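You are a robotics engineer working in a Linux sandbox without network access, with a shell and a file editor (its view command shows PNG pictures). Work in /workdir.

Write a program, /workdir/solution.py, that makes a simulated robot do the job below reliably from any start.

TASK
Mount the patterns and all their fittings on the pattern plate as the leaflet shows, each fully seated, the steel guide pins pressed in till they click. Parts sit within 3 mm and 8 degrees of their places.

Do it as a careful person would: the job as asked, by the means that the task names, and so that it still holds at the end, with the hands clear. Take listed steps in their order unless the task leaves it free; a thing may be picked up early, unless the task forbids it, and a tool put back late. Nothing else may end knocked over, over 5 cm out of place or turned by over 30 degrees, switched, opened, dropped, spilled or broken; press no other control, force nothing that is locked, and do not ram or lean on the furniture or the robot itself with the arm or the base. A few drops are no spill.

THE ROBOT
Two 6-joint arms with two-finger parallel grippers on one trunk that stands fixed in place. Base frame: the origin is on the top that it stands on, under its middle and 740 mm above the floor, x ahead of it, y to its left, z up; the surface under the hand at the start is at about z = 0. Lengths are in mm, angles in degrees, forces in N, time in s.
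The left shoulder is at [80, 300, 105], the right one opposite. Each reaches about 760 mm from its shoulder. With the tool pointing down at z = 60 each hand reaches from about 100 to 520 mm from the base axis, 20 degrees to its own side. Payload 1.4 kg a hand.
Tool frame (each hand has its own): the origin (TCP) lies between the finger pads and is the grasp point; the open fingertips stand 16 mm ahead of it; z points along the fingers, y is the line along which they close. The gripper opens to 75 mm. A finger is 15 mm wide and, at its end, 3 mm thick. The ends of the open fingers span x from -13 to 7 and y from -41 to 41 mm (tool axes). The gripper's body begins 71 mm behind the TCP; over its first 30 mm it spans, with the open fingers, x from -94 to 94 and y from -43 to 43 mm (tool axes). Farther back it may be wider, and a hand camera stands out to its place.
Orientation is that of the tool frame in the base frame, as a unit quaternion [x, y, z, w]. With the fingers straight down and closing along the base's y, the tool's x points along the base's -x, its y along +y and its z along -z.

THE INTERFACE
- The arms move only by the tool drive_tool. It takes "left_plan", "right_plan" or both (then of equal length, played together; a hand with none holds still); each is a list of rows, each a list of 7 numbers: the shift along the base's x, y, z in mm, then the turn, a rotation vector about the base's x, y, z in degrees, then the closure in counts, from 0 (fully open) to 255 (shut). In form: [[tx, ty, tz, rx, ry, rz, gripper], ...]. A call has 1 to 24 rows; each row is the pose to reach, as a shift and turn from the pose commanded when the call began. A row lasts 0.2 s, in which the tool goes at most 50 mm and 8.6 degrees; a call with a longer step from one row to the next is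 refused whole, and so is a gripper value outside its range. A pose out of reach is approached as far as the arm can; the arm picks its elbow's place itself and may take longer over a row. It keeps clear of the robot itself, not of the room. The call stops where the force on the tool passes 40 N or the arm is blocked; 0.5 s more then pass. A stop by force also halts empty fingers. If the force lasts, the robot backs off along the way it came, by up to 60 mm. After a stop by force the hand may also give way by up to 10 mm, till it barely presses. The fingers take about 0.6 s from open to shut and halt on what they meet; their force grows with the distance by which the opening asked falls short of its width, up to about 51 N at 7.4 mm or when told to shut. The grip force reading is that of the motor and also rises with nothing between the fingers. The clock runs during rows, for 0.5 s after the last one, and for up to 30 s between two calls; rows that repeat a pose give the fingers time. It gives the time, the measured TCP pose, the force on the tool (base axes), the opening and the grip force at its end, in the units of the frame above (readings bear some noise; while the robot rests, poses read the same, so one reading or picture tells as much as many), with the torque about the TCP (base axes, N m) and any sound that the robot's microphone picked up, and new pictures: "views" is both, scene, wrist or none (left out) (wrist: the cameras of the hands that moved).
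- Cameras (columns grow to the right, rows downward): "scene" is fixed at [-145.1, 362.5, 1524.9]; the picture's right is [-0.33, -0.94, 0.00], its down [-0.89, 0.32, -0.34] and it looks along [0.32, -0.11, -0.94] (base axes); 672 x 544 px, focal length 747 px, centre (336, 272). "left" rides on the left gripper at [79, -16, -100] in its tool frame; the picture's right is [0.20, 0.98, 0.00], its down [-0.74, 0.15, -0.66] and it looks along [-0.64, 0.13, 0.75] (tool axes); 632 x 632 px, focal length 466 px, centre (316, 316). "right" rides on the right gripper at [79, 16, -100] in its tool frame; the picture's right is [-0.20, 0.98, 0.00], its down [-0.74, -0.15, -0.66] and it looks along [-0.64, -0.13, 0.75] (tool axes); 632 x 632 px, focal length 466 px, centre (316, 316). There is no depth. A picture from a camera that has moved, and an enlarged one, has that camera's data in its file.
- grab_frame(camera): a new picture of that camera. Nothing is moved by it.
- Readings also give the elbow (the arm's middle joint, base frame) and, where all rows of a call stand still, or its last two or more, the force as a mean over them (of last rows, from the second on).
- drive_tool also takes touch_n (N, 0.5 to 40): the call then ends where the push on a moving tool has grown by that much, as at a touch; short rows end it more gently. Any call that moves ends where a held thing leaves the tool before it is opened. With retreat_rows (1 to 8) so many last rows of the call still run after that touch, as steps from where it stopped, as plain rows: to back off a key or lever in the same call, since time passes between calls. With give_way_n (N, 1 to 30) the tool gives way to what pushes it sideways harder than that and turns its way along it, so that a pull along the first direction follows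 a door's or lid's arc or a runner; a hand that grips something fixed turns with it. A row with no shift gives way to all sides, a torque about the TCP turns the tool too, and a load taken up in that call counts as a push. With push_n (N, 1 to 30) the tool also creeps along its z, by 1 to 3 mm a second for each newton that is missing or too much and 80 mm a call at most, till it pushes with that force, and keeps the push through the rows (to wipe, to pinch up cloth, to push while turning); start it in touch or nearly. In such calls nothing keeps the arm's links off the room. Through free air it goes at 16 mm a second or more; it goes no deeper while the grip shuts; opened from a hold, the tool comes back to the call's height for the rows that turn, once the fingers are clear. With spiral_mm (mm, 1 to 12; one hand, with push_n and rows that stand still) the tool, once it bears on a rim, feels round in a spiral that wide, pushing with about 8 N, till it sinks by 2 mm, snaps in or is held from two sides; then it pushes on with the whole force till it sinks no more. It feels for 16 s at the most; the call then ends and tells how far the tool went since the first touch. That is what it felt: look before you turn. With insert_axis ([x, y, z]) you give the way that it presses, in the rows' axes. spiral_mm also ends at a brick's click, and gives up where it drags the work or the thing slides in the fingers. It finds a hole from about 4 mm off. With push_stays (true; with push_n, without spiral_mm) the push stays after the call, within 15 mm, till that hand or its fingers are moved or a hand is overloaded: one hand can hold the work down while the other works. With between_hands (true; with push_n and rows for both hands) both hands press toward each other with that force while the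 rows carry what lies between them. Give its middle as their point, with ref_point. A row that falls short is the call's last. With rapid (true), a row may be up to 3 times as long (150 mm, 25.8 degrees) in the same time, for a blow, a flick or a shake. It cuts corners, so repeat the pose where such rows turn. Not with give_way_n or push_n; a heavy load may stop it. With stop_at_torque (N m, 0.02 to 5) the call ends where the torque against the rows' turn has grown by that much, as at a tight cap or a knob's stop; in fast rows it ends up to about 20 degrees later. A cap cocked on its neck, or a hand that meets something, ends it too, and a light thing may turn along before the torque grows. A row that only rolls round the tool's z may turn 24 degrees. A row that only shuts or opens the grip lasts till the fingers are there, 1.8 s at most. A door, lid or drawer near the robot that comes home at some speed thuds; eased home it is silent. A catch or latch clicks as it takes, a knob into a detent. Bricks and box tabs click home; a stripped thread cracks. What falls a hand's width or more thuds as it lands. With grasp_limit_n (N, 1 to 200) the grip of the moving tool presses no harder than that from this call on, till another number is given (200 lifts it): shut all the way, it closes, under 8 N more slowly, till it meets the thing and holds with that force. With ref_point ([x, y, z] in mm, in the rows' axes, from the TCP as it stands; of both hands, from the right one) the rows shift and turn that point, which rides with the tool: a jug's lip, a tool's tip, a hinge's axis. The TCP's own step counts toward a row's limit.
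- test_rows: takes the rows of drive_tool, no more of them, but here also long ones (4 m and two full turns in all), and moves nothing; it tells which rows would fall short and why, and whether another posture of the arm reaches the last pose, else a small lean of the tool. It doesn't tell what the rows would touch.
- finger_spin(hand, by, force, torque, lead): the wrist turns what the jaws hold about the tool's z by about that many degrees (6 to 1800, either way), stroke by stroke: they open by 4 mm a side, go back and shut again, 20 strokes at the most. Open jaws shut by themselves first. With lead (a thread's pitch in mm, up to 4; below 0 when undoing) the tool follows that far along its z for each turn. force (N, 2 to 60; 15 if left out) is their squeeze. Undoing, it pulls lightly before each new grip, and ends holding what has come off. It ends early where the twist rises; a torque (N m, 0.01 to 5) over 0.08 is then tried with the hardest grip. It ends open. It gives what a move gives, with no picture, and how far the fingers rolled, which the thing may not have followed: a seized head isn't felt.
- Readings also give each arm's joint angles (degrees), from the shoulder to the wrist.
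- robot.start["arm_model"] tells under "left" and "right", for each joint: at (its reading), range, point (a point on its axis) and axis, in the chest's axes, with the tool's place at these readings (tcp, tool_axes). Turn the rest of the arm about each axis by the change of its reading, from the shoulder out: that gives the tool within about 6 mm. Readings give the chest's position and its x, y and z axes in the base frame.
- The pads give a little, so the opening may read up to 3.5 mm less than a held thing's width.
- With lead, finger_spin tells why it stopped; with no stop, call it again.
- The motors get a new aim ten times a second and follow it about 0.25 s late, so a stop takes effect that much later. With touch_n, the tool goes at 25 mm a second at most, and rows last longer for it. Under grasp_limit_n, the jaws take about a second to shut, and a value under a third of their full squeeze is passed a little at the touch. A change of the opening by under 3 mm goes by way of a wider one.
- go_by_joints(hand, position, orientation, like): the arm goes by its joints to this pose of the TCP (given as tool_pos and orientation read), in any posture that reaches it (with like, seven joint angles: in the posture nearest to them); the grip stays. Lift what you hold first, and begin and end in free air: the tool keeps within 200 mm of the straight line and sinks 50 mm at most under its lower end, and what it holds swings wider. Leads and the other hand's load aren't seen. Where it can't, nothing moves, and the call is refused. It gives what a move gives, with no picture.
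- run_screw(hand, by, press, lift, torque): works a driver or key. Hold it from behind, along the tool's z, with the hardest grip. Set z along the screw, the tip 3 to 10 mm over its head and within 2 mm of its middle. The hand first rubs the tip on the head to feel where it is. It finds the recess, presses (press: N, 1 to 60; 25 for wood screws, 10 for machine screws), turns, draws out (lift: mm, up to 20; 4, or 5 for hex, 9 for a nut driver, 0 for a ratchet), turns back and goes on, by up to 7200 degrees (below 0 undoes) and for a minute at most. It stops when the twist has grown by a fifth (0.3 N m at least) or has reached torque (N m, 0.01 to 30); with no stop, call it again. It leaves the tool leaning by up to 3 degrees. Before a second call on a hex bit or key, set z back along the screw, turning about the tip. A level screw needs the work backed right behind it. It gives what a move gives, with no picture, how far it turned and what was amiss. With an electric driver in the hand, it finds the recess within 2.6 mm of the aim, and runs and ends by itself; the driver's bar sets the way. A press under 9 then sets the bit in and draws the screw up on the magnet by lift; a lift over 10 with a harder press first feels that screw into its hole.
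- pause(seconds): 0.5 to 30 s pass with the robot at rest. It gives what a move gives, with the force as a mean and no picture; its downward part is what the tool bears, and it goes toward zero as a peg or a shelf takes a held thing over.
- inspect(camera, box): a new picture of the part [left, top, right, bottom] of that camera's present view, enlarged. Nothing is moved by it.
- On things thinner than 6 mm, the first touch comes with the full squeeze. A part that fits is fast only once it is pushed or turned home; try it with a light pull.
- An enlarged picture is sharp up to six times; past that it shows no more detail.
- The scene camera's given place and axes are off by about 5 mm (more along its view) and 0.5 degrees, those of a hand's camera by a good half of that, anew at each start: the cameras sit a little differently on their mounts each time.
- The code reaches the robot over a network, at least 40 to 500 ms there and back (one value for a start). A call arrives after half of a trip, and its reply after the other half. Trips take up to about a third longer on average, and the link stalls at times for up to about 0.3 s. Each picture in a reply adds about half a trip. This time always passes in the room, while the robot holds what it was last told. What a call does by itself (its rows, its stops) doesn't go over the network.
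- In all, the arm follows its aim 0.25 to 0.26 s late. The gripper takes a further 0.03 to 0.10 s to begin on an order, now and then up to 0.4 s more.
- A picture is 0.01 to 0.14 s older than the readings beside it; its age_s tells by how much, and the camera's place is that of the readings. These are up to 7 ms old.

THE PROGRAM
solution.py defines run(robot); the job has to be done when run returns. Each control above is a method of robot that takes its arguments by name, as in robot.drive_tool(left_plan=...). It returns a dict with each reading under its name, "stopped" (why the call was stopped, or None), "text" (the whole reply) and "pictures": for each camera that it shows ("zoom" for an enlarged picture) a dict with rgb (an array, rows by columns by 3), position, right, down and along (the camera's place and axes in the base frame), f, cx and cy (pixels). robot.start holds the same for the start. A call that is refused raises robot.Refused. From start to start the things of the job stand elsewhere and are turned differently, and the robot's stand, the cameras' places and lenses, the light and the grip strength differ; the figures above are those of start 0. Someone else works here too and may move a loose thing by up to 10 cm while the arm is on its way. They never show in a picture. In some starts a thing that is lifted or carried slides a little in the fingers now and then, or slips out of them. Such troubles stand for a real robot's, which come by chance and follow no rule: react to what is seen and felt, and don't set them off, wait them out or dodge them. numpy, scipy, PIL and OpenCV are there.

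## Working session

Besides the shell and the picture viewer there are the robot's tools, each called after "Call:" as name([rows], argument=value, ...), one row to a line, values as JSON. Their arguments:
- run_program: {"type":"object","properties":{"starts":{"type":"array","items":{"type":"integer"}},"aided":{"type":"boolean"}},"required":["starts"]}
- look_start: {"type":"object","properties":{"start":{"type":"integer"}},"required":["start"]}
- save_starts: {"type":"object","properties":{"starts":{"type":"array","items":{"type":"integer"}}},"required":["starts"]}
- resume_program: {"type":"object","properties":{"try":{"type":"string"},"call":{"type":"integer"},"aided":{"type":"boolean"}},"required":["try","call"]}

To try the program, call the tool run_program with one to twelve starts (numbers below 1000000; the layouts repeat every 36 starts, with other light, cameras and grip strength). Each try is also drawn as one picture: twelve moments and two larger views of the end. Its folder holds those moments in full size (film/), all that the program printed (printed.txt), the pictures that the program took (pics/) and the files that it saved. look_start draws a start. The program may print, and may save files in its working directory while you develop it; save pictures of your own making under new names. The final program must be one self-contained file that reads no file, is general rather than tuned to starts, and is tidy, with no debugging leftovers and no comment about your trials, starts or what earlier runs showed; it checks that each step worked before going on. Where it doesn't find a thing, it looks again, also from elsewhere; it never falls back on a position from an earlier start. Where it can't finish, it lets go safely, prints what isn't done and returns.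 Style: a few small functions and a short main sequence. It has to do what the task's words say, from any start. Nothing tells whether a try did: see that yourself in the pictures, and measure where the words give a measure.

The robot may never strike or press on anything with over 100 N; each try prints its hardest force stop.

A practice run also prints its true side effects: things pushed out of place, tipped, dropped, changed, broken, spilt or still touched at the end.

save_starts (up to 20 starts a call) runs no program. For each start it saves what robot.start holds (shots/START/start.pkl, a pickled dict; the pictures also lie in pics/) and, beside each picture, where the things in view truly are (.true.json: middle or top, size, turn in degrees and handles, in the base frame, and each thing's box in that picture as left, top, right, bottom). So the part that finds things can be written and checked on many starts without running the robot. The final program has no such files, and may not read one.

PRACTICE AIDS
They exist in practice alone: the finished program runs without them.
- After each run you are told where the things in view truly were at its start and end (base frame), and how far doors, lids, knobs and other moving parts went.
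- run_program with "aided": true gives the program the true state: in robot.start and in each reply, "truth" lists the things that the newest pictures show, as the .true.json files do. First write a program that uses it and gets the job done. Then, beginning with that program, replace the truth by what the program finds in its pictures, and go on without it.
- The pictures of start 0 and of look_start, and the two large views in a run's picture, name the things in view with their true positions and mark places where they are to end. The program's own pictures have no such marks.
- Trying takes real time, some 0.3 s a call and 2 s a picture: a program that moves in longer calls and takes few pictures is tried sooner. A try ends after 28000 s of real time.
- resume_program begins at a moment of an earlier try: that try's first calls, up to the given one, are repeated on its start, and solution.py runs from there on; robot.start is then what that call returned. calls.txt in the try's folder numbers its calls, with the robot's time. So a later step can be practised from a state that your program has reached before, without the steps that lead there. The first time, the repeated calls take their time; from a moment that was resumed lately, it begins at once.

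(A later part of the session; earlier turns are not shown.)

```bash
cd /workdir && cat src/e_room.py src/f_survey.py src/g_find.py
```

```text
# --------------------------------------------------------------- obstacles

MAP_CORNER, MAP_SIZE = np.array([-400, -1000]), (2000, 1400)
MAST = [column(0, 0, 55, 0, 50), column(0, 0, 42, 50, 130)] + [column(-20 * k, 0, 32, 100 + 54 * k, 170 + 60 * k) for k in range(11)]
FEET = [column(60, y, 48, 0, 150) for y in (300, -300)]


def surface(solid, step):
    """Points on the sides of a solid that is given as two rectangles."""
    rings = []
    for share in np.linspace(0, 1, 2 + int(norm(solid[0] - solid[1], axis=1).min() / step)):
        ring = (solid[0] + share * (solid[1] - solid[0]))[[0, 1, 3, 2]]
        rings += [ring, between(ring, *along(ring, step))]
    return np.vstack(rings)


def gripper_probes(opening):
    """Points on the fingertips, and on the rest of the gripper."""
    solids = gripper_solids(opening)
    underside = np.insert(grid((-90, 0, 15), (-40, 40, 16)), 2, -59, 1)
    return np.vstack([surface(s, 5) for s in solids[[0, 2]]]), np.vstack([surface(s, 14) for s in solids[[1, 3, 4]]] + [underside])


class Room:
    """The heights of all that stands on the table."""

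    def __init__(self, solids):
        self.solids, self.maps = sorted(solids, key=lambda s: s[:, Z].max()), {}

    def heights(self, margin, rise):
        if (margin, rise) not in self.maps:
            self.maps[margin, rise] = heights = np.full(MAP_SIZE, min(rise, 8), np.int16)
            for solid in self.solids:
                corners = np.round((solid[hull(solid[:, :2]), :2] - MAP_CORNER) * 4).astype(np.int32)
                top = int(np.ceil(solid[:, Z].max() + rise))
                cv2.fillConvexPoly(heights, corners, top, shift=2)
                cv2.polylines(heights, [corners], True, top, int(2 * margin), shift=2)
        return self.maps[margin, rise]

    def headroom(self, points, margin, rise):
        """By how much each set of points could sink and still keep a margin to the sides and a rise above all."""
        cells = (np.nan_to_num(points[..., :2]) - MAP_CORNER + 0.5).astype(int).clip(0, (MAP_SIZE[1] - 1, MAP_SIZE[0] - 1))
        return (points[..., Z] - self.heights(margin, rise)[cells[..., Y], cells[..., X]]).min(-1)

    def clear(self, points, margin, rise=None):
        return self.headroom(points, margin, margin if rise is None else rise) >= 0

    def admits(self, arm, q, opening, margin, load=None, rise=None):
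        """For each set of joints, whether the arm and its load (points in the tool frame) keep the margin."""
        good = ~np.isnan(q).any(-1)
        tips, rest = gripper_probes(opening)
        for points, extra, above_all in ((tips, 0, rise), (load, 0, rise), (rest, 2, None)):
            if points is not None and good.any():
                good[good] = self.clear(apply(arm.tool(q[good]), points), margin + extra, above_all)
        if good.any():
            good[good] = self.clear(np.concatenate(arm.solids(q[good])[1:], -2), margin + 2)
        return good


def routes(arm, start, goal):
    """Joint paths from start to goal, the low ones first and then ever higher and wider ones."""
    def raised(q, share):
        return q + share * (TUCKED - q) * (0, 1, 1, 1, 0.5, 0)

    yield [goal]
    ends = arm.tool(np.array([start, goal]))
    for rise in (0, 20, 45, 80):
        yield [*arm.joints(lifted(ends, ends[:, Z, 3].max() + rise - ends[:, Z, 3])), goal]
    for share in (0.1, 0.2, 0.35, 0.6, 1):
        yield [raised((start + goal) / 2, share), goal]
        yield [raised(start, share), raised(goal, share), goal]
    for _ in range(40):
        yield [raised(q, RANDOM.uniform(0.1, 1)) + RANDOM.normal(0, (8, 8, 8, 8, 20, 20)) for q in (start, goal)] + [goal]


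def find_route(arm, room, goal, load=None):
    """The corners of a path that keeps well clear of everything once it has left its ends."""
    for margin, leeway in ((16, 5), (8, 5), (3, 5), (8, 30), (8, 70)):
        for route in routes(arm, arm.q, goal):
            corners = np.vstack([arm.q, route])
            if not ((corners[1:-1] > arm.low) & (corners[1:-1] < arm.high)).all():
                continue
            lengths = np.r_[0, np.cumsum(abs(np.diff(corners, axis=0)) @ (9, 8, 6, 4, 3, 1.5) + 1)]
            path = blend(corners, np.interp(np.arange(0, lengths[-1], 18), lengths, np.arange(len(corners))))
            place = arm.tool(path)[:, :3, 3]
            gone, left = norm(place - place[0], axis=1), norm(place - place[-1], axis=1)
            checked = ((gone > leeway) | (place[:, Z] < place[0, Z] - 5)) & (left > 5)
            near = np.minimum(gone, left) < 30
            if room.admits(arm, path[checked & ~near], arm.opening, margin, load).all() \
                    and room.admits(arm, path[checked & near], arm.opening, 2, load).all():
                return corners[1:]
    raise Failure("no free way for the arm")


# ---------------------------------------------------- calibration and survey

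ARM_DOUBT = np.array([8, 8, 4, 1, 1, 2, 0.01, 3, 3, 3, 3, 3, 2.5, 2.5, 4, 0.4, 0.4, 0.4])
UNSEEN = [slab(box(290, 0, 900, 1900), 100)]
FOLDED = np.array([0, -30, 75, 75, 0, 0])


@dataclass
class Sighting:
    arm: Arm
    q: np.ndarray
    local: np.ndarray  # the plate's pose in the camera's frame
    weight: np.ndarray


def adjust(arms, plate, sightings):
    """Find the arms' errors and the plate's place that explain all sightings best."""
    q, weights = np.array([s.q for s in sightings]), np.array([s.weight for s in sightings])
    measured, doubt = inv([s.local for s in sightings]), np.r_[ARM_DOUBT, ARM_DOUBT, 30, 30, 10]

    def misfit(x):
        cameras = np.zeros((len(q), 4, 4))
        for k, arm in enumerate(arms):
            own = [s.arm is arm for s in sightings]
            cameras[own] = arm.camera(q[own], x[18 * k:18 * k + 18])
        errors = untwist(measured @ inv(cameras) @ plate.pose @ flat(*x[36:38], 0, x[38]))
        return np.r_[(weights @ errors[..., None]).ravel(), x / doubt]

    start = np.r_[arms[0].errors, arms[1].errors, 0, 0, 0]
    x = least_squares(misfit, start, x_scale=doubt, loss="soft_l1", f_scale=2.5, max_nfev=12).x
    arms[0].errors, arms[1].errors = x[:18], x[18:36]
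    plate.pose = plate.pose @ flat(*x[36:38], 0, x[38])


class Bench:
    """The robot and all that is known of what stands before it."""

    def __init__(self, robot):
        self.robot = robot
        self.arms = [Arm(robot, "left"), Arm(robot, "right")]
        self.plate, self.things, self.mounted, self.sightings, self.unseen = None, [], [], [], UNSEEN
        self.last_seen, first = {}, self.overview(robot.start)
        self.table, self.leaflet = find_table(first), find_leaflet(first)

    def overview(self, reply=None):
        picture = (reply or self.robot.grab_frame(camera="scene"))["pictures"]["scene"]
        return View(picture, camera_pose(picture))

    def walls(self):
        """Walls and other furniture may begin a little beyond the table's far edge and ends."""
        (_, right), (back, left) = self.table
        return [slab(box(x, y, length, width), 2000) for x, y, length, width in
                ((back + 190, 0, 400, 3000), (300, max(left + 100, 430) + 500, 2000, 1000), (300, min(right - 100, -430) - 500, 2000, 1000))]

    def missing(self):
        return WANTED - Counter(thing.kind for thing in self.things)

    def loose(self):
        return [thing for thing in self.things if thing.kind in WANTED and thing not in self.mounted]

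    def level(self, point):
        """The height of what lies under a point; None where no part can be."""
        low, high = self.table
        if (point[:2] < low - 40).any() or (point[:2] > high + 40).any() or min(norm(point[:2] - a.foot[:2, 3]) for a in self.arms) < 50:
            return None
        boards = [thing for thing in self.things if thing.kind in ("plate", "rack")]
        return PLATE_TOP * any((abs(apply(inv(t.pose), [point])[0]) < t.shape.corners.max(0))[:2].all() for t in boards)

    def other(self, arm):
        return self.arms[arm is self.arms[0]]

    def room(self, arm=None, without=None):
        """All that an arm must keep clear of, the other arm at its rest included."""
        standing = [solid for thing in self.things if thing is not without for solid in thing.solids]
        idle = self.other(arm).solids(self.other(arm).rest) if arm else []
        return Room(MAST + FEET + self.walls() + self.leaflet.solids + self.unseen + standing + idle)

    def travel(self, arm, goal, room=None):
        """Bring an arm to a joint setting, with the other one out of its way."""
        if goal is not arm.rest:
            self.park(self.other(arm))
        load = arm.held and apply(arm.hold, arm.held.shape.probes)
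        arm.follow(find_route(arm, room or self.room(arm, arm.held), goal, load))

    def park(self, arm):
        if abs(arm.rest - arm.q).max() > 8:
            self.travel(arm, arm.rest)

    def choose_rest(self, arm, swings):
        """Let the arm rest folded up, swung outward by the first of these angles for which there is room."""
        options = FOLDED + np.outer(swings, (arm.side, 0, 0, 0, 0, 0))
        arm.rest = options[np.append(Room(self.walls()).admits(arm, options[:-1], WIDE_OPEN, 25), True).argmax()]

    def look(self, arm):
        idle = self.other(arm)
        return arm.look(MAST + FEET + idle.solids(idle.q))


def viewpoints(arm, room, targets, near, far, count=8000):
    """Joint settings in free air from which the hand's camera looks at one of the targets."""
    distance, heading, dip, roll, aside = RANDOM.uniform((near, 0, 35, 0, -12), (far, 360, 88, 360, 12), (count, 5)).T
    sight = pose(RANDOM.choice(targets, count), rot(Z, heading) @ rot(Y, 90 + dip) @ rot(Z, roll))
    cameras = sight @ pose(np.outer(distance, (0, 0, -1)), rot(Y, aside) @ rot(X, -16))
    q = arm.joints(cameras @ inv(arm.mount @ twist(arm.errors[12:])))
    q = q[(abs(q[:, 0]) < 120) & (q[:, 1] > -40) & (abs(q[:, 4]) < 70) & (q[:, 2] < 140) & (q[:, 3] > -20)]
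    return q[room.admits(arm, q, WIDE_OPEN, 25)]


def sees(arm, q, points, border_px=20):
    """For each joint setting and point, the distance at which the open hand's camera sees it; else infinity."""
    blank = View(arm.lens, arm.mount @ twist(arm.errors[12:]))
    mask = cv2.erode(blank.paint(blank.open, gripper_solids(WIDE_OPEN), 0), np.ones((2 * border_px, 2 * border_px)), borderValue=0)
    cameras = arm.camera(q)
    local = apply(inv(cameras), points)
    distance = norm(local, axis=-1)
    steep = cameras[:, None, Z, 3] - points[:, Z] > 0.42 * distance
    return np.where((read(mask, blank.pixels(local)) > 0) & (local[..., Z] > 60) & steep, distance, np.inf)


def tour(start, stops):
    """The stops in an order that keeps the moves short."""
    stops = list(stops)
    while stops:
        start = stops.pop(int(np.argmin([norm((stop - start) * (2, 1, 1, 1, 1, 1)) for stop in stops])))
        yield start


def sight_plate(view, plate, swing):
    """Fit the plate in a view whose camera may be turned by up to swing degrees from where it is thought."""
    turns = grid(*[(-swing, swing, swing / 8)] * 2, (-swing, swing, swing / 3))
    poses = view.camera @ twist(np.c_[0 * turns, turns]) @ inv(view.camera) @ plate.pose
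    rough = Thing("plate", poses[recess_match(view, poses).argmax()])
    found = fit(view, [rough], (20, 20, 20, 4, 4, 4), 16, rough.pose)
    if found.share < 0.6 or found.count < 150:
        return None
    local = inv(view.camera) @ found.move @ rough.pose
    unsteady = untwist(inv(local) @ twist(np.diag([0.25] * 3 + [0.05] * 3)) @ local)
    return Sighting(view.arm, view.q, local, np.linalg.cholesky(inv(4 * found.spread + unsteady.T @ unsteady)).T)


def views_from(bench, arm, room, stops):
    """A view from each of the stops that the arm can get to."""
    for q in stops:
        try:
            bench.travel(arm, q, room)
        except Failure:
            continue
        yield bench.look(arm)


def calibrate(bench, arm, count=10):
    """Look at the plate from many postures, and learn from that where the arm truly is."""
    room, done, views = bench.room(arm), [], []
    edge = apply(bench.plate.pose, RECESS_EDGE[::10])
    stops = viewpoints(arm, room, edge, 200, 520, 24000)
    distance = sees(arm, stops, edge, 40)
    worth = (350 / np.maximum(distance, 350)).mean(1)
    stops = stops[np.argsort(-worth)[:len(stops) // 3]]
    chosen = [stops[0]]
    while len(chosen) < count:
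        chosen.append(stops[norm((stops[:, None] - chosen) * (1.5, 1.5, 1, 1, 0.7, 0.5), axis=2).min(1).argmax()])
    for view in views_from(bench, arm, room, tour(chosen[0], chosen)):
        views.append(view)
        seen = sight_plate(view, bench.plate, 11 if len(done) < 4 else 5)
        if seen:
            done.append(seen)
            adjust(bench.arms, bench.plate, bench.sightings + done)
    bench.sightings += done
    for view in views:
        view.camera = arm.camera(view.q)
    return views


def sweep(bench, arm, places, times, limit=12):
    """Views that show each of the places several times, from different sides."""
    room = bench.room(arm)
    stops = viewpoints(arm, room, places, 260, 520, 12000)
    eyes = arm.camera(stops)[:, :3, 3]
    worth = np.clip((700 - sees(arm, stops, places, 12)) / 250, 0, 1)
    wanted, chosen = np.full(len(places), float(times)), []
    while len(chosen) < limit:
        gain = np.minimum(worth, wanted) @ wanted ** 2
        best = gain.argmax()
        if gain[best] < 0.015 * len(places):
            break
        chosen.append(stops[best])
        wanted = np.maximum(wanted - worth[best], 0)
        worth *= np.clip(norm(eyes - eyes[best], axis=1) / 120, 0, 1)[:, None] ** 0.3
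    return views_from(bench, arm, room, tour(arm.q, chosen))


def territory(bench, arm):
    """Places on the table that this arm is to search."""
    low, high = bench.table
    places = np.insert(grid((low[X] + 20, high[X] - 60, 30), (low[Y] + 40, high[Y] - 40, 30)), 2, 20, 1)
    own, other = (norm(places[:, :2] - a.foot[:2, 3], axis=1) for a in (arm, bench.other(arm)))
    return places[(own > 70) & (own < 740) & (own < other + 60)]


# ------------------------------------------------------- finding the parts

BEARINGS = RING[::2, :2]
RESTING = (12, 12, 2, 1.5, 1.5, 12)  # how far a guess at a resting thing may be off


def patches(view):
    """The outline of each patch that stands out from the table, with the colours that a part there may have."""
    r, g, b = np.moveaxis(np.log(view.rgb + 8), -1, 0)
    red, gold = r - g, g - b
    table = ((view.open > 0) & (abs(red + gold - 0.5) < 0.3) & (abs(red - gold) < 0.2))[::4, ::4]
    red0, gold0, light0 = (np.median(np.append(a[::4, ::4][table], usual)) for a, usual in ((red, 0.22), (gold, 0.22), (r, 5)))
    grey = (red + gold < (red0 + gold0) / 2) & (red + gold > -0.5) & (red > -0.3)
    masks = [(red - red0 > 0.25, ["red"]), ((gold - gold0 > 0.25) & (abs(red - red0) < 0.3), ["yellow"]),
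             ((red < -0.3) & (gold > 0), ["green"]), ((red + gold < -0.5) & (gold < 0), ["blue"]),
             (grey, ["black", "steel"]), (grey & (r < light0 - 0.5), ["black"])]
    inner = cv2.erode(view.open, np.ones((5, 5)), borderValue=0)
    for mask, colours in masks:
        mask = cv2.morphologyEx(mask.astype(np.uint8) & view.open, cv2.MORPH_OPEN, np.ones((3, 3)))
        for contour in cv2.findContours(mask, cv2.RETR_EXTERNAL, cv2.CHAIN_APPROX_NONE)[0]:
            outline = contour[:, 0].astype(float)
            if len(outline) > 12 and read(inner, outline).mean() > 0.85:
                yield outline, colours


def match_outline(view, outline, points, stance, level, turns):
    """The resting pose in which the points cover the outline best, and by how many mm they miss it."""
    reach = (outline @ BEARINGS.T).max(0) + 0.5
    anchor = apply(stance, points).mean(0)
    uv = np.tile(outline.mean(0), (len(turns), 1))
    for _ in range(3):
        places = view.ground(uv, level + anchor[Z])
        poses = pose(places, rot(Z, turns)) @ pose(-anchor) @ stance
        miss = reach - (view.project(apply(poses, points)) @ BEARINGS.T).max(1)
        uv += 2 * miss @ BEARINGS / len(BEARINGS)
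    miss = np.sqrt((miss ** 2).mean(1)) * view.local(places)[:, Z] / view.focal
    return poses[miss.argmin()], miss.min()


def guesses(bench, view, outline, kinds):
    """Things that would look like the outline, the likeliest first."""
    found = []
    for kind in kinds:
        shape = SHAPES[kind]
        for lying, stance in enumerate(shape.stances):
            turns = np.arange(0, 360 if lying else shape.symmetry or 1, 6)
            cap = shape.corners[shape.corners[:, Z] > 2 * shape.centre[Z] - 1]
            for points in [shape.corners] + [cap] * (shape.colour == "steel" and not lying):
                for level in (0, PLATE_TOP):
                    sunk = shape.peg * (level > 0 and not lying)
                    T, miss = match_outline(view, outline, points, stance, level - sunk, turns)
                    thing = Thing(kind, T, level if sunk else -10)
                    if miss < (9 if lying and shape.colour == "steel" else 5) and bench.level(thing.middle) == level:
                        found.append((miss, thing))
    return [thing for _, thing in sorted(found, key=lambda entry: entry[0])[:3]]


def showing(view, thing, others):
    """How much of a thing a view shows."""
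    if view.local(thing.middle)[Z] < 60:
        return 0
    uv = view.project(thing.corners)
    return read(view.open, uv).mean() > 0.4 and read(unhidden(view, thing, others), uv).mean()


def confirm(thing, views, others=(), reach=10):
    """Slide and turn a resting thing to where the nearest views show it, and score how well they agree."""
    nearest = sorted(views, key=lambda view: norm(view.local(thing.middle)))
    fits = [fit(view, [thing], RESTING, reach, others=others) for view in islice((v for v in nearest if showing(v, thing, others) > 0.7), 4)]
    thing.score = sum(found.share for found in fits) / (len(fits) + 0.25)
    fits = [found for found in fits if found.share > 0.5]
    if fits:
        axes, free = pose(thing.middle), [X, Y, 5]
        weights = np.array([inv(found.spread + np.eye(6))[free][:, free] for found in fits])
        moves = np.array([untwist(inv(axes) @ found.move @ axes)[free] for found in fits])
        x, y, turn = np.linalg.solve(weights.sum(0), np.einsum("nij,nj->i", weights, moves))
        thing.pose = axes @ flat(x, y, 0, turn) @ inv(axes) @ thing.pose
    return thing


def overlap(a, b):
    """Whether the centre of one thing lies within the other."""
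    return any(outside(t.corners[hull(t.corners[:, :2])], other.middle[None])[0] < 2 for t, other in ((a, b), (b, a)))


def identify(bench, views):
    """Add the parts that the views show and that are not yet known."""
    found, parts = [], [t for t in bench.things if t.kind not in ("plate", "rack")]
    for view in views:
        known = parts + [t for t in found if t.score > 0.7]
        taken = view.paint(np.zeros_like(view.open), bench.leaflet.solids + [s for t in known for s in t.solids], 1, 4)
        for outline, colours in patches(view):
            if read(taken, outline).mean() < 0.6:
                options = guesses(bench, view, outline, [kind for kind in WANTED if SHAPES[kind].colour in colours])
                found += [confirm(thing, views, known) for thing in options]
    for thing in sorted(found, key=lambda t: -t.score):
        if thing.score > (0.45 if thing.kind in bench.missing() else 0.65) and not any(overlap(thing, t) for t in parts):
            parts.append(thing)
            bench.things.append(thing)
            if len(views) < 20: print("    new", thing.kind, thing.middle, round(thing.score, 2), round(thing.pose[Z, Z], 1))  #DBG


def observe(bench, view, wanted=None):
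    """Bring the loose parts up to date with a close view."""
    for thing in bench.loose():
        if thing is not view.arm.held and norm(view.local(thing.middle)) < 350 and showing(view, thing, bench.things) > 0.7:
            seen = confirm(replace(thing), [view], [t for t in bench.things if t is not thing], 16)
            if seen.score > 0.4:
                thing.pose = seen.pose
            elif thing is wanted or sum(t.kind == thing.kind for t in bench.things) > WANTED[thing.kind]:
                print("    gone", thing.kind, thing.middle, round(seen.score, 2))  #DBG
                bench.things.remove(thing)
    identify(bench, [view])


def search(bench, kind, near=None):
    """Look for a part: first round where it was, and then all over the table."""
    for radius in (130, 260, np.inf)[2 * (near is None):]:
        for arm in sorted(bench.arms, key=lambda arm: near is not None and norm(near - arm.foot[:3, 3])):
            places = territory(bench, arm)
            places = places if near is None else places[norm(places - near, axis=1) < radius]
            if len(places):
                identify(bench, list(sweep(bench, arm, places, 2)))
            if kind not in bench.missing():
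                return


def locate_plate(bench):
    """Find the plate with the fixed camera, swinging the arms aside where they hide it."""
    plates = [find_plate(bench.overview(bench.robot.start))]
    for swings in ((70, 35, 0), (0,), (105, 50), (35, 0)):
        for arm in bench.arms:
            bench.choose_rest(arm, swings)
            bench.park(arm)
        plates.append(find_plate(bench.overview()))
        if max(plate.score for plate in plates) > 0.22:
            break
    for arm in bench.arms:
        bench.choose_rest(arm, (70, 35, 0))
    return max(plates, key=lambda plate: plate.score)


def survey(bench):
    """Learn where the arms truly are, and where everything stands."""
    for arm in bench.arms:
        arm.follow(arm.q + (TUCKED - arm.q) * (0, 0.5, 0.5, 0.5, 0, 0))
    bench.plate = plate = locate_plate(bench)
    leaflet, views = inv(plate.pose) @ bench.leaflet.pose, []
    for arm in bench.arms:
        views += calibrate(bench, arm)
        bench.leaflet.pose = plate.pose @ leaflet
        views += sweep(bench, arm, territory(bench, arm), 2)
    for view in views:
        view.camera = view.arm.camera(view.q)
    bench.mounted = [plate] + [Thing("bush", plate.pose @ flat(x, y, PLATE_TOP), PLATE_TOP) for x, y in BUSHES]
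    bench.things = bench.mounted + find_rack(bench, views)
    identify(bench, views[::-1])
    bench.unseen = []


def find_rack(bench, views):
    """The rack, as the brightest patch of wood in a map put together from the views."""
    places = np.stack(np.broadcast_arrays(np.arange(-150, 900, 4)[:, None], np.arange(-950, 950, 4), RACK_TOP), -1)
    total, count = np.zeros((2, *places.shape[:2]))
    for view in views:
        r, g, b = np.moveaxis(np.log(view.rgb + 8), -1, 0)
        wood = (view.open > 0) & (r - b > 0.2) & (r - g < 0.4) & (g - b < 0.7)
        if wood.any():
            uv, local = view.project(places), view.local(places)
            weight = read(wood.astype(np.uint8), uv) * (local[..., Z] > 60) / norm(local, axis=2) ** 2
            total += weight * (read(g, uv) - np.percentile(g[wood], 35) > 0.25)
            count += weight
    bright = cv2.morphologyEx((total > 0.6 * count + 1e-7).astype(np.uint8), cv2.MORPH_OPEN, np.ones((7, 7)))
    options = []
    for contour in cv2.findContours(bright, cv2.RETR_EXTERNAL, cv2.CHAIN_APPROX_NONE)[0]:
        (x, y), size, turn = cv2.minAreaRect(places[contour[:, 0, 1], contour[:, 0, 0], :2].astype(np.float32))
        options.append((norm(np.sort(size) - (122, 253)), flat(x, y, 0, turn + 90 * (size[0] < size[1]))))
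    return [Thing("rack", T, score=miss) for miss, T in sorted(options, key=lambda option: option[0])[:1] if miss < 80]
```

```bash
cd /workdir && cat src/h_plan.py src/i_handle.py src/j_main.py
```

```text
# ---------------------------------------------------------------- planning

PAD = np.array([-2, 0, 10])  # the middle of the fingertips' pads
ALL_ROUND = range(0, 360, 15)
SPARE = 14  # by how much the fingers open beyond what they take
HOVER = 45

# Where a part may be taken, the best first: x of the place, width, heights of the fingertips, headings of the hand,
# shifts along the heading.
GRIPS = {
    "sprue base": [(0, 46, (6, 9, 12), ALL_ROUND, (0,))],
    "runner bar": [(6, 18, (6, 9), (180,), (0, -14, 14, -40, 40)), (6, 18, (6, 9), (0,), (0, -14, 14, -40, 40)),
                   (53.5, 34, (6, 9, 12), ALL_ROUND, (0,))],
    "gate block": [(0, 18, (6, 8, 10), (90, 270), (0, -2, 2, -4, 4)), (0, 26, (4, 7, 9), (0, 180), (0, -3, 3))],
    "flange pattern": [(0, 38, (20, 22), ALL_ROUND, (0,)), (0, 52, (6,), (0, 180), (0,))],
    "wheel pattern": [(0, 56, (8, 12, 15), ALL_ROUND, (0,))],
    "bearing pattern": [(0, 29, (26, 33), (0, 180), (0,)), (0, 49, (22, 24), (90, 270), (0,))],
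    "lever pattern": [(-22.5, 34, (19.5, 21), ALL_ROUND, (0,))],
    "core print": [(0, 22, (13, 16, 19), ALL_ROUND, (0, -4, 4))],
    "sprue pin": [(0, 24, (38, 50, 27, 63), ALL_ROUND, (0, -4, 4))],
    "riser pin": [(0, 28, (28, 37, 20), ALL_ROUND, (0, -4, 4))],
    "guide pin": [(0, 16, (27, 36, 20), ALL_ROUND, (0, -4, 4))],
}


@dataclass
class Grasps:
    tools: np.ndarray  # the tool's poses in the part's frame
    holds: np.ndarray  # the same once the fingers, if they came askew, have squared the part
    askew: np.ndarray
    widths: np.ndarray
    openings: np.ndarray
    drawbacks: np.ndarray
    family: np.ndarray  # the same for grasps that the part's symmetry makes alike


@cache
def grasps(kind):
    shape, rows = SHAPES[kind], []
    tilts = [*range(-30, 41, 10), 45, 50] + [-90, -60, -50, -45, -40, 55, 60, 75, 90] * bool(shape.peg)
    for k, (x, width, heights, headings, shifts) in enumerate(GRIPS[kind]):
        for variant, (height, shift, tilt) in enumerate(product(heights, shifts, tilts)):
            drawback = 2 * k + 0.4 * heights.index(height) + 0.25 * shifts.index(shift) + (shift / 25) ** 2
            for heading, askew in product(headings, (0, -18, 18, -32, 32) if tilt >= 30 and headings is not ALL_ROUND else (0,)):
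                rows.append((x, height, shift, heading, askew, tilt, width, drawback + abs(askew) / 2,
                             (k * 1000 + variant) * 360 + heading % (shape.symmetry or 1)))
    x, height, shift, heading, askew, tilt, width, drawback, family = np.array(rows).T
    height = height + abs(rot(Y, tilt)[:, Z]) @ (7, 0, 6)
    pads = np.c_[x, 0 * x, height] + rot(Z, heading)[:, :, X] * shift[:, None]
    tools, holds = (pose(pads, pointing(heading + turn, tilt)) @ pose(-PAD) for turn in (askew, 0))
    opening = np.minimum(width + SPARE + 30 * (askew != 0), WIDE_OPEN)
    itself, free = Room([solid + (0, 0, 200) for solid in shape.solids]), np.ones(len(rows), bool)
    for poses, gaps in ((holds, width + 8), (tools, opening)):
        for w in set(gaps):
            free[gaps == w] &= itself.clear(apply(lifted(poses[gaps == w], 200), np.vstack(gripper_probes(w))), 1)
    return Grasps(*(a[free] for a in (tools, holds, askew != 0, width, opening, drawback)), np.unique(family[free], return_inverse=True)[1])


def above(T, height, straight=15):
    """A tool pose over T: straight up at first, and then drawn back a little if the hand leans."""
    return pose(T[..., :3, Z] * (1, 1, 0) * -0.6 * max(height - straight, 0) + (0, 0, height)) @ T


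def hover_height(thing):
    return max(HOVER, thing.corners[:, Z].max() - thing.pose[Z, 3] - 10)


def effort(arm, room, thing, T, which=True):
    """How awkward each of the chosen grasps is with the thing at T; infinite where it can't be done."""
    options = grasps(thing.kind)
    cost, tools = np.full(len(options.tools), np.inf), T @ options.tools
    which = which & (abs(tools[:, Z, Y]) < 0.2) & (tools[:, Z, Z] < -0.5)
    tools, openings, askew = tools[which], options.openings[which], options.askew[which]
    way = arm.joints(np.array([above(tools, height) for height in (0, 15, hover_height(replace(thing, pose=T)))]), 4)
    q = way[0] + 0 * way.sum(0)
    swept = apply(tools[askew] @ inv(options.holds[which][askew]), thing.shape.probes)
    q[np.flatnonzero(askew)[~room.clear(swept * (1, 1, 0) + (0, 0, 9), 6)]] = np.nan
    tight = np.full(len(q), np.inf)
    for opening in set(openings):
        free = (openings == opening) & ~np.isnan(q[:, 0])
        for margin, drawback in ((2, 3), (4, 1.5), (7, 0.5), (12, 0)):
            free[free] = room.admits(arm, q[free], opening, margin, rise=1)
            tight[free] = drawback
    lean = np.degrees(np.arccos(-tools[:, Z, Z].clip(-1, 1)))
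    limits = np.minimum(way - arm.low, arm.high - way).min(0)
    cost[which] = np.nan_to_num(tight + (lean / 30) ** 2 + ((1 - limits / (20, 20, 45, 15, 25, 18)).clip(0) ** 2).sum(1) * 4
                                + (q[:, 4] / 50) ** 2, nan=np.inf, posinf=np.inf)
    return cost


@dataclass
class Move:
    cost: float
    arm: Arm
    grasp: int
    target: np.ndarray  # where the thing goes
    final: bool = False


def best_move(arm, thing, taking, target, placing):
    """The cheapest pair of like grasps for taking a thing and for setting it down at the target."""
    options = grasps(thing.kind)
    placing, cheapest = np.where(options.askew, np.inf, placing), np.full(len(placing), np.inf)
    np.minimum.at(cheapest, options.family, placing)
    total = taking + options.drawbacks + cheapest[options.family]
    take = total.argmin()
    place = np.where(options.family == options.family[take], placing, np.inf).argmin()
    return Move(total[take], arm, take, target @ options.holds[place] @ inv(options.holds[take]))


def kin(kind, cost, most=12):
    """The grasps that are like one of the cheapest."""
    options = grasps(kind)
    ranked = options.family[np.argsort(cost + options.drawbacks)[:np.isfinite(cost).sum()]]
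    return np.isin(options.family, list(dict.fromkeys(ranked))[:most])


def waypoints(bench, thing, goal, takers, placers, count=40):
    """Poses on free parts of the table in which a thing may be set down to be taken anew."""
    room, stances = bench.room(without=thing), thing.shape.stances[:1 + (thing.pose[Z, Z] < 0.5)]
    spots = np.insert(RANDOM.uniform((150, bench.table[0, Y] + 90), (560, bench.table[1, Y] - 90), (3000, 2)), 2, 0, 1)
    poses = pose(spots, rot(Z, RANDOM.uniform(0, 360, len(spots)))) @ np.array(stances)[RANDOM.integers(len(stances), size=len(spots))]
    poses = poses[room.clear(apply(poses, thing.shape.probes) * (1, 1, 0) + (0, 0, 9), 30)]
    strain = sum(np.min([abs(norm(poses[:, :2, 3] - arm.foot[:2, 3], axis=1) - 340).clip(60) for arm in arms or bench.arms], 0)
                 for arms in (takers, placers))
    detour = sum(norm(poses[:, :2, 3] - T[:2, 3], axis=1) for T in (thing.pose, goal))
    return poses[np.argsort(strain + detour / 8 + RANDOM.uniform(0, 100, len(poses)))[:count]]


def plan(bench, thing, goal):
    """The next move that brings a thing to its goal, or to where it can be taken anew."""
    rooms = {arm: bench.room(arm, thing) for arm in bench.arms}
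    taking, placing = ({arm: effort(arm, rooms[arm], thing, T) for arm in rooms} for T in (thing.pose, lifted(goal, 2)))
    best = min((replace(best_move(arm, thing, taking[arm], goal, placing[arm]), final=True) for arm in rooms), key=lambda m: m.cost)
    if best.cost > 12:
        useful = {arm: kin(thing.kind, taking[arm]) | kin(thing.kind, placing[arm]) for arm in rooms}
        able = [[arm for arm in rooms if costs[arm].min() < 10] for costs in (taking, placing)]
        for T in waypoints(bench, thing, goal, *able):
            there = {arm: effort(arm, rooms[arm], thing, T, useful[arm]) for arm in rooms}
            first = min((best_move(arm, thing, taking[arm], T, there[arm]) for arm in rooms), key=lambda m: m.cost)
            onward = min(best_move(arm, thing, there[arm], goal, placing[arm]).cost for arm in rooms)
            first.cost += 6 + min(onward, 30 + norm(T[:2, 3] - goal[:2, 3]) / 20)
            best = min(best, first, key=lambda m: m.cost)
    if best.cost == np.inf:
        raise Failure("no hand can take it")
    return best


# ---------------------------------------------------------------- handling

SLIDES = twist([(x, 0, z, 0, turn, 0) for x, z, turn in product((0, -7, 7), (0, 7, -6), (0, -14, 14))])
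FEELERS = [(0, 0), (0, 0), (1.2, 0), (-1.2, 0), (0, 1), (0, -1), (2.4, 0), (-2.4, 0)]  # along and across the hand


def hover(bench, arm, poses):
    """Go to the first of some poses that the arm can reach with room to spare."""
    room, load = bench.room(arm, arm.held), arm.held and apply(arm.hold, arm.held.shape.probes)
    q = arm.joints(np.array(poses), 1)
    worth = 1 * ~np.isnan(q[:, 0]) + room.admits(arm, q, arm.opening, 3, load) + room.admits(arm, q, arm.opening, 10, load)
    if not worth.any():
        raise Failure("it is out of reach")
    bench.travel(arm, q[worth.argmax()], room)


def approach(bench, thing, move):
    """Bring the open hand over a thing, and measure where the tool has to go to take it."""
    arm, planned, low = move.arm, thing.pose, hover_height(thing)
    grasp = grasps(thing.kind).tools[move.grasp]
    arm.opening = WIDE_OPEN
    for heights in ((low + 50, low + 25, low), (low,)):
        hover(bench, arm, [above(thing.pose @ grasp, height) for height in heights])
        view = bench.look(arm)
        observe(bench, view, thing)
        if thing not in bench.things or norm(thing.corners - apply(planned, thing.shape.corners), axis=1).max() > 14:
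            raise Failure("it is not where it was")
    found = best_fit(view, thing, along_sight(view, thing, (0, 4, 8, -4)), (5, 5, 5, 0.5, 0.5, 4), 12, others=bench.things)
    print("    take", untwist(inv(pose(thing.middle)) @ found.move @ pose(thing.middle)), round(found.share, 2), gap(planned, thing.pose))  #DBG
    return found.move @ thing.pose @ grasp


def take(bench, thing, move):
    arm, options, low = move.arm, grasps(thing.kind), hover_height(thing)
    T = approach(bench, thing, move)
    arm.opening = options.openings[move.grasp]
    arm.glide(above(T, low - 25))
    arm.settle(above(T, low - 25), 3)
    arm.glide(above(T, 10))
    arm.settle(T, 1.3)
    arm.taken = arm.hold = inv(arm.tool()) @ T @ inv(options.holds[move.grasp])
    arm.grip(0)
    print("    grip", arm.width, options.widths[move.grasp], gap(T, arm.tool()), arm.reply[arm.name + "_wrist_force"])  #DBG
    if abs(arm.width - options.widths[move.grasp] + 1) > 3.5:
        let_go(arm, options.openings[move.grasp], low)
        raise Failure("the fingers missed it")
    arm.held, thing.floor = thing, -10
    arm.glide(above(T, 15), above(T, low))
    sight_held(bench.look(arm))


def let_go(arm, opening, height):
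    T, arm.held = arm.tool(), None
    arm.grip(min(opening, WIDE_OPEN))
    arm.glide(above(T, 15), above(T, height))


def sight_held(view):
    """Measure how the thing lies in the hand; it may have slid since it was taken."""
    arm, thing = view.arm, view.arm.held
    axes, thing.pose = arm.tool() @ pose(PAD), arm.tool() @ arm.taken
    found = best_fit(view, thing, along_sight(view, thing, (0, 3, -3)), (2, 1.5, 2, 1.5, 4, 2), 12, axes)
    print("    held", untwist(inv(axes) @ found.move @ axes), round(found.share, 2), found.count, np.sqrt(np.diag(found.spread)))  #DBG
    if found.share < 0.8:
        slid = best_fit(view, thing, axes @ SLIDES @ inv(axes), (4, 2, 4, 2, 8, 4), 16, axes)
        print("   slid", untwist(inv(axes) @ slid.move @ axes), round(found.share, 2), round(slid.share, 2), slid.count)  #DBG
        if slid.share > found.share + 0.1:
            found, arm.taken = slid, inv(arm.tool()) @ slid.move @ thing.pose
    if found.share < 0.45:
        raise Failure("it can't be made out in the hand")
    thing.pose = found.move @ thing.pose
    arm.hold = inv(arm.tool()) @ thing.pose


def sight_assembly(bench, view, point):
    """The move from where the plate and its parts are thought to be to where this view has them."""
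    axes = pose(point)
    found = fit(view, bench.mounted, (8, 8, 5, 1, 1, 1.5), 20, axes, bench.things)
    print("    plate", untwist(inv(axes) @ found.move @ axes), round(found.share, 2), found.count, np.sqrt(np.diag(found.spread)))  #DBG
    if found.share < 0.4:
        raise Failure("the plate can't be made out")
    return found.move


def sight_mounted(bench, view, shift, thing, sigma, reach):
    """Fit a thing on the plate in a view that has the plate moved by shift; its move is told without that shift."""
    others = [replace(t, pose=shift @ t.pose) if t in bench.mounted else t for t in bench.things if t is not thing]
    seen = replace(thing, pose=shift @ thing.pose, floor=thing.floor + (shift @ thing.pose - thing.pose)[Z, 3])
    found = fit(view, [seen], sigma, reach, others=others)
    return replace(found, move=inv(shift) @ found.move @ shift)


def line_up(bench, arm, target, holder):
    """Look, and work out the tool pose at which the held thing is at its target."""
    view = bench.look(arm)
    sight_held(view)
    shift = sight_assembly(bench, view, target[:3, 3])
    if holder is not bench.plate:
        found = sight_mounted(bench, view, shift, holder, (0.7, 0.7, 0.3, 0.2, 0.2, 0.5), 5)
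        print("    holder", gap(holder.pose, found.move @ holder.pose), round(found.share, 2), found.count)  #DBG
        target = found.move @ target if found.share > 0.5 else target
    return shift @ target @ inv(arm.hold)


def entry_height(bench, thing, target):
    """How high over its target a thing must be to stand clear of its neighbours."""
    if thing.shape.peg:
        return thing.shape.peg
    return -Room([solid for t in bench.mounted for solid in t.solids]).headroom(apply(target, thing.shape.probes), 3, 0)


def insert(bench, move, holder):
    """Lower the held thing into its seat, feeling round for it if it meets the rim."""
    arm, thing, target = move.arm, move.arm.held, move.target
    depth, entry = thing.shape.peg or PLATE_TOP - RECESS_FLOOR, entry_height(bench, thing, target)
    thing.floor = target[Z, 3] + depth + 1.5
    hover(bench, arm, [above(target @ inv(arm.hold), entry + extra, entry + 6) for extra in (30, 45, 65, 18)])
    T = line_up(bench, arm, target, holder)
    arm.glide(lifted(T, entry + 6))
    for ahead, aside in FEELERS:
        arm.settle(lifted(T, entry + 6), 4)
        T = line_up(bench, arm, target, holder)
        T = pose(rot(Z, yaw_of(T)) @ (ahead, aside, 0)) @ T
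        arm.settle(lifted(T, entry + 2.5), 0.8, 2)
        e0 = gap(T, arm.tool())  #DBG
        arm.creep(lifted(T, depth - 4), 12 + (entry - depth) / 3, 8 + int((entry - depth) / 3), 8)
        e1 = gap(T, arm.tool())  #DBG
        arm.creep(arm.pressing(T, target[:3, 3], 2), 4, 4, 6)
        print("   peck", bench.robot.n, round(entry), (ahead, aside), e0[:3], e1[:3], gap(T, arm.tool()), arm.reply[arm.name + "_wrist_force"], [l for l in arm.reply["text"].split("\n") if "sound" in l or "click" in l])  #DBG
        if gap(T, arm.tool())[Z] < depth - 1.8 - (depth - 6) / 2:
            return T
        arm.creep(lifted(T, entry + 3), 6, 2, 6)
    raise Failure("it does not go into its seat")


def check_seat(bench, view, thing):
    """Whether a thing is seen in its seat; else its pose becomes the one that is seen."""
    found = sight_mounted(bench, view, sight_assembly(bench, view, thing.middle), thing, (3, 3, 3, 2, 2, 2), 16)
    off = apply(found.move, thing.corners) - thing.corners
    print("   check", thing.kind, untwist(inv(pose(thing.middle)) @ found.move @ pose(thing.middle)), off[:, Z].max().round(1), round(found.share, 2), found.count)  #DBG
    if found.share > 0.5 and off[:, Z].max() < 3 and norm(off.mean(0)[:2]) < 4:
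        return True
    thing.pose = found.move @ thing.pose
    return False


def mount(bench, move, holder):
    arm, thing = move.arm, move.arm.held
    insert(bench, move, holder)
    arm.creep(arm.pressing(arm.tool(), move.target[:3, 3], 1), 2, 0, 4)
    thing.pose = move.target
    let_go(arm, grasps(thing.kind).widths[move.grasp] + SPARE, hover_height(thing))
    arm.grip(WIDE_OPEN)
    if not check_seat(bench, bench.look(arm), thing):
        raise Failure("it does not sit in its seat")
    bench.mounted.append(thing)


def set_down(bench, arm, target):
    """Stand the held thing on the table."""
    thing = arm.held
    thing.floor = -10
    hover(bench, arm, [above(target @ inv(arm.hold), height) for height in (HOVER, 60, 80, 30)])
    sight_held(bench.look(arm))
    T = target @ inv(arm.hold)
    arm.glide(above(T, 12))
    arm.settle(above(T, 12), 3)
    for height in (0, -4, -8, -12):
        arm.creep(lifted(T, height), 8)
        print("      down", height, gap(T, arm.tool()), arm.reply[arm.name + "_wrist_force"])  #DBG
        if gap(T, arm.tool())[Z] > height + 2.5:
            break
    arm.creep(lifted(arm.tool(), -1), 2, 0, 4)
    thing.pose = target
    let_go(arm, arm.width + SPARE, hover_height(thing))


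# -------------------------------------------------------------------- task

PIN_HOLDERS = [("core print", ("flange pattern", "wheel pattern", "lever pattern")), ("sprue pin", ("sprue base",)),
               ("riser pin", ("runner bar",)), ("guide pin", ("bush",))]


def steps(bench):
    """The leaflet's steps: a kind of part, what takes it, and its pose in that."""
    for kind, x, y, turn in RECESSES:
        yield kind, bench.plate, flat(x, y, RECESS_FLOOR, turn)
    for kind, holders in PIN_HOLDERS:
        for holder in [thing for thing in bench.mounted if thing.kind in holders]:
            x, z = holder.shape.hole
            yield kind, holder, flat(x, 0, z - SHAPES[kind].peg)


def put_aside(bench, arm):
    """Set the held thing down on a free part of the table, upright if the hand can."""
    thing, room = arm.held, bench.room(arm, arm.held)
    targets = waypoints(bench, thing, arm.tool(), [arm], [arm], 400)
    turned = pose(R=rot(Z, RANDOM.uniform(-60, 60, len(targets))) @ (arm.tool() @ arm.hold)[:3, :3])
    turned[:, :3, 3] = targets[:, :3, 3] * (1, 1, 0) - apply(turned, thing.shape.corners).min(1) * (0, 0, 1)
    targets = np.vstack([targets, turned])
    tools = targets @ inv(arm.hold)
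    free = room.admits(arm, arm.joints(tools, 6) + 0 * arm.joints(above(tools, HOVER), 6), arm.width + SPARE, 8, rise=0)
    if not free.any():
        raise Failure("there is no place to set it down")
    set_down(bench, arm, targets[free.argmax()])


def recover(bench):
    """After a failure, get both hands empty and clear."""
    for arm in bench.arms:
        for _ in range(4):
            try:
                if arm.held and arm.width < 6:
                    bench.last_seen[arm.held.kind] = arm.tool()[:3, 3] * (1, 1, 0)
                    bench.things.remove(arm.held)
                    arm.held = None
                if arm.tool()[Z, 3] < 90:
                    arm.glide(above(arm.tool(), 25, 25))
                if arm.held:
                    put_aside(bench, arm)
                break
            except Failure as failure:
                print("RECOVER", bench.robot.n, failure)  #DBG
                continue


def choose(bench, kind, goal):
    """The loose part of this kind that lies nearest to the goal."""
    if kind in bench.missing():
        search(bench, kind, bench.last_seen.get(kind))
    things = [thing for thing in bench.loose() if thing.kind == kind]
    if not things:
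        raise Failure("it is nowhere to be seen")
    thing = min(things, key=lambda t: norm(t.middle - goal[:3, 3]))
    bench.last_seen[kind] = thing.middle
    return thing


def fit_part(bench, kind, holder, place):
    """Bring a part of this kind to its place, by way of the table if need be. Tells what went wrong, if it can't."""
    trouble = "it stayed out of reach"
    for _ in range(10):
        try:
            thing = choose(bench, kind, holder.pose @ place)
            move = plan(bench, thing, holder.pose @ place)
            G = grasps(kind); print(f"  {kind} {thing.middle.round()} {move.arm.name} c{move.cost:.1f} w{G.widths[move.grasp]} tilt {np.degrees(np.arcsin(-(move.target @ G.holds[move.grasp])[Z, X])):.0f} pad {apply(G.holds[move.grasp], [PAD])[0].round()} final {move.final} {move.target[:2, 3].round()} call {bench.robot.n}")  #DBG
            take(bench, thing, move)
            if move.final:
                return mount(bench, move, holder)
            set_down(bench, move.arm, move.target)
        except Failure as failure:
            trouble = str(failure)
            print("FAILURE", bench.robot.n, kind, failure)  #DBG
            recover(bench)
    return trouble
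```

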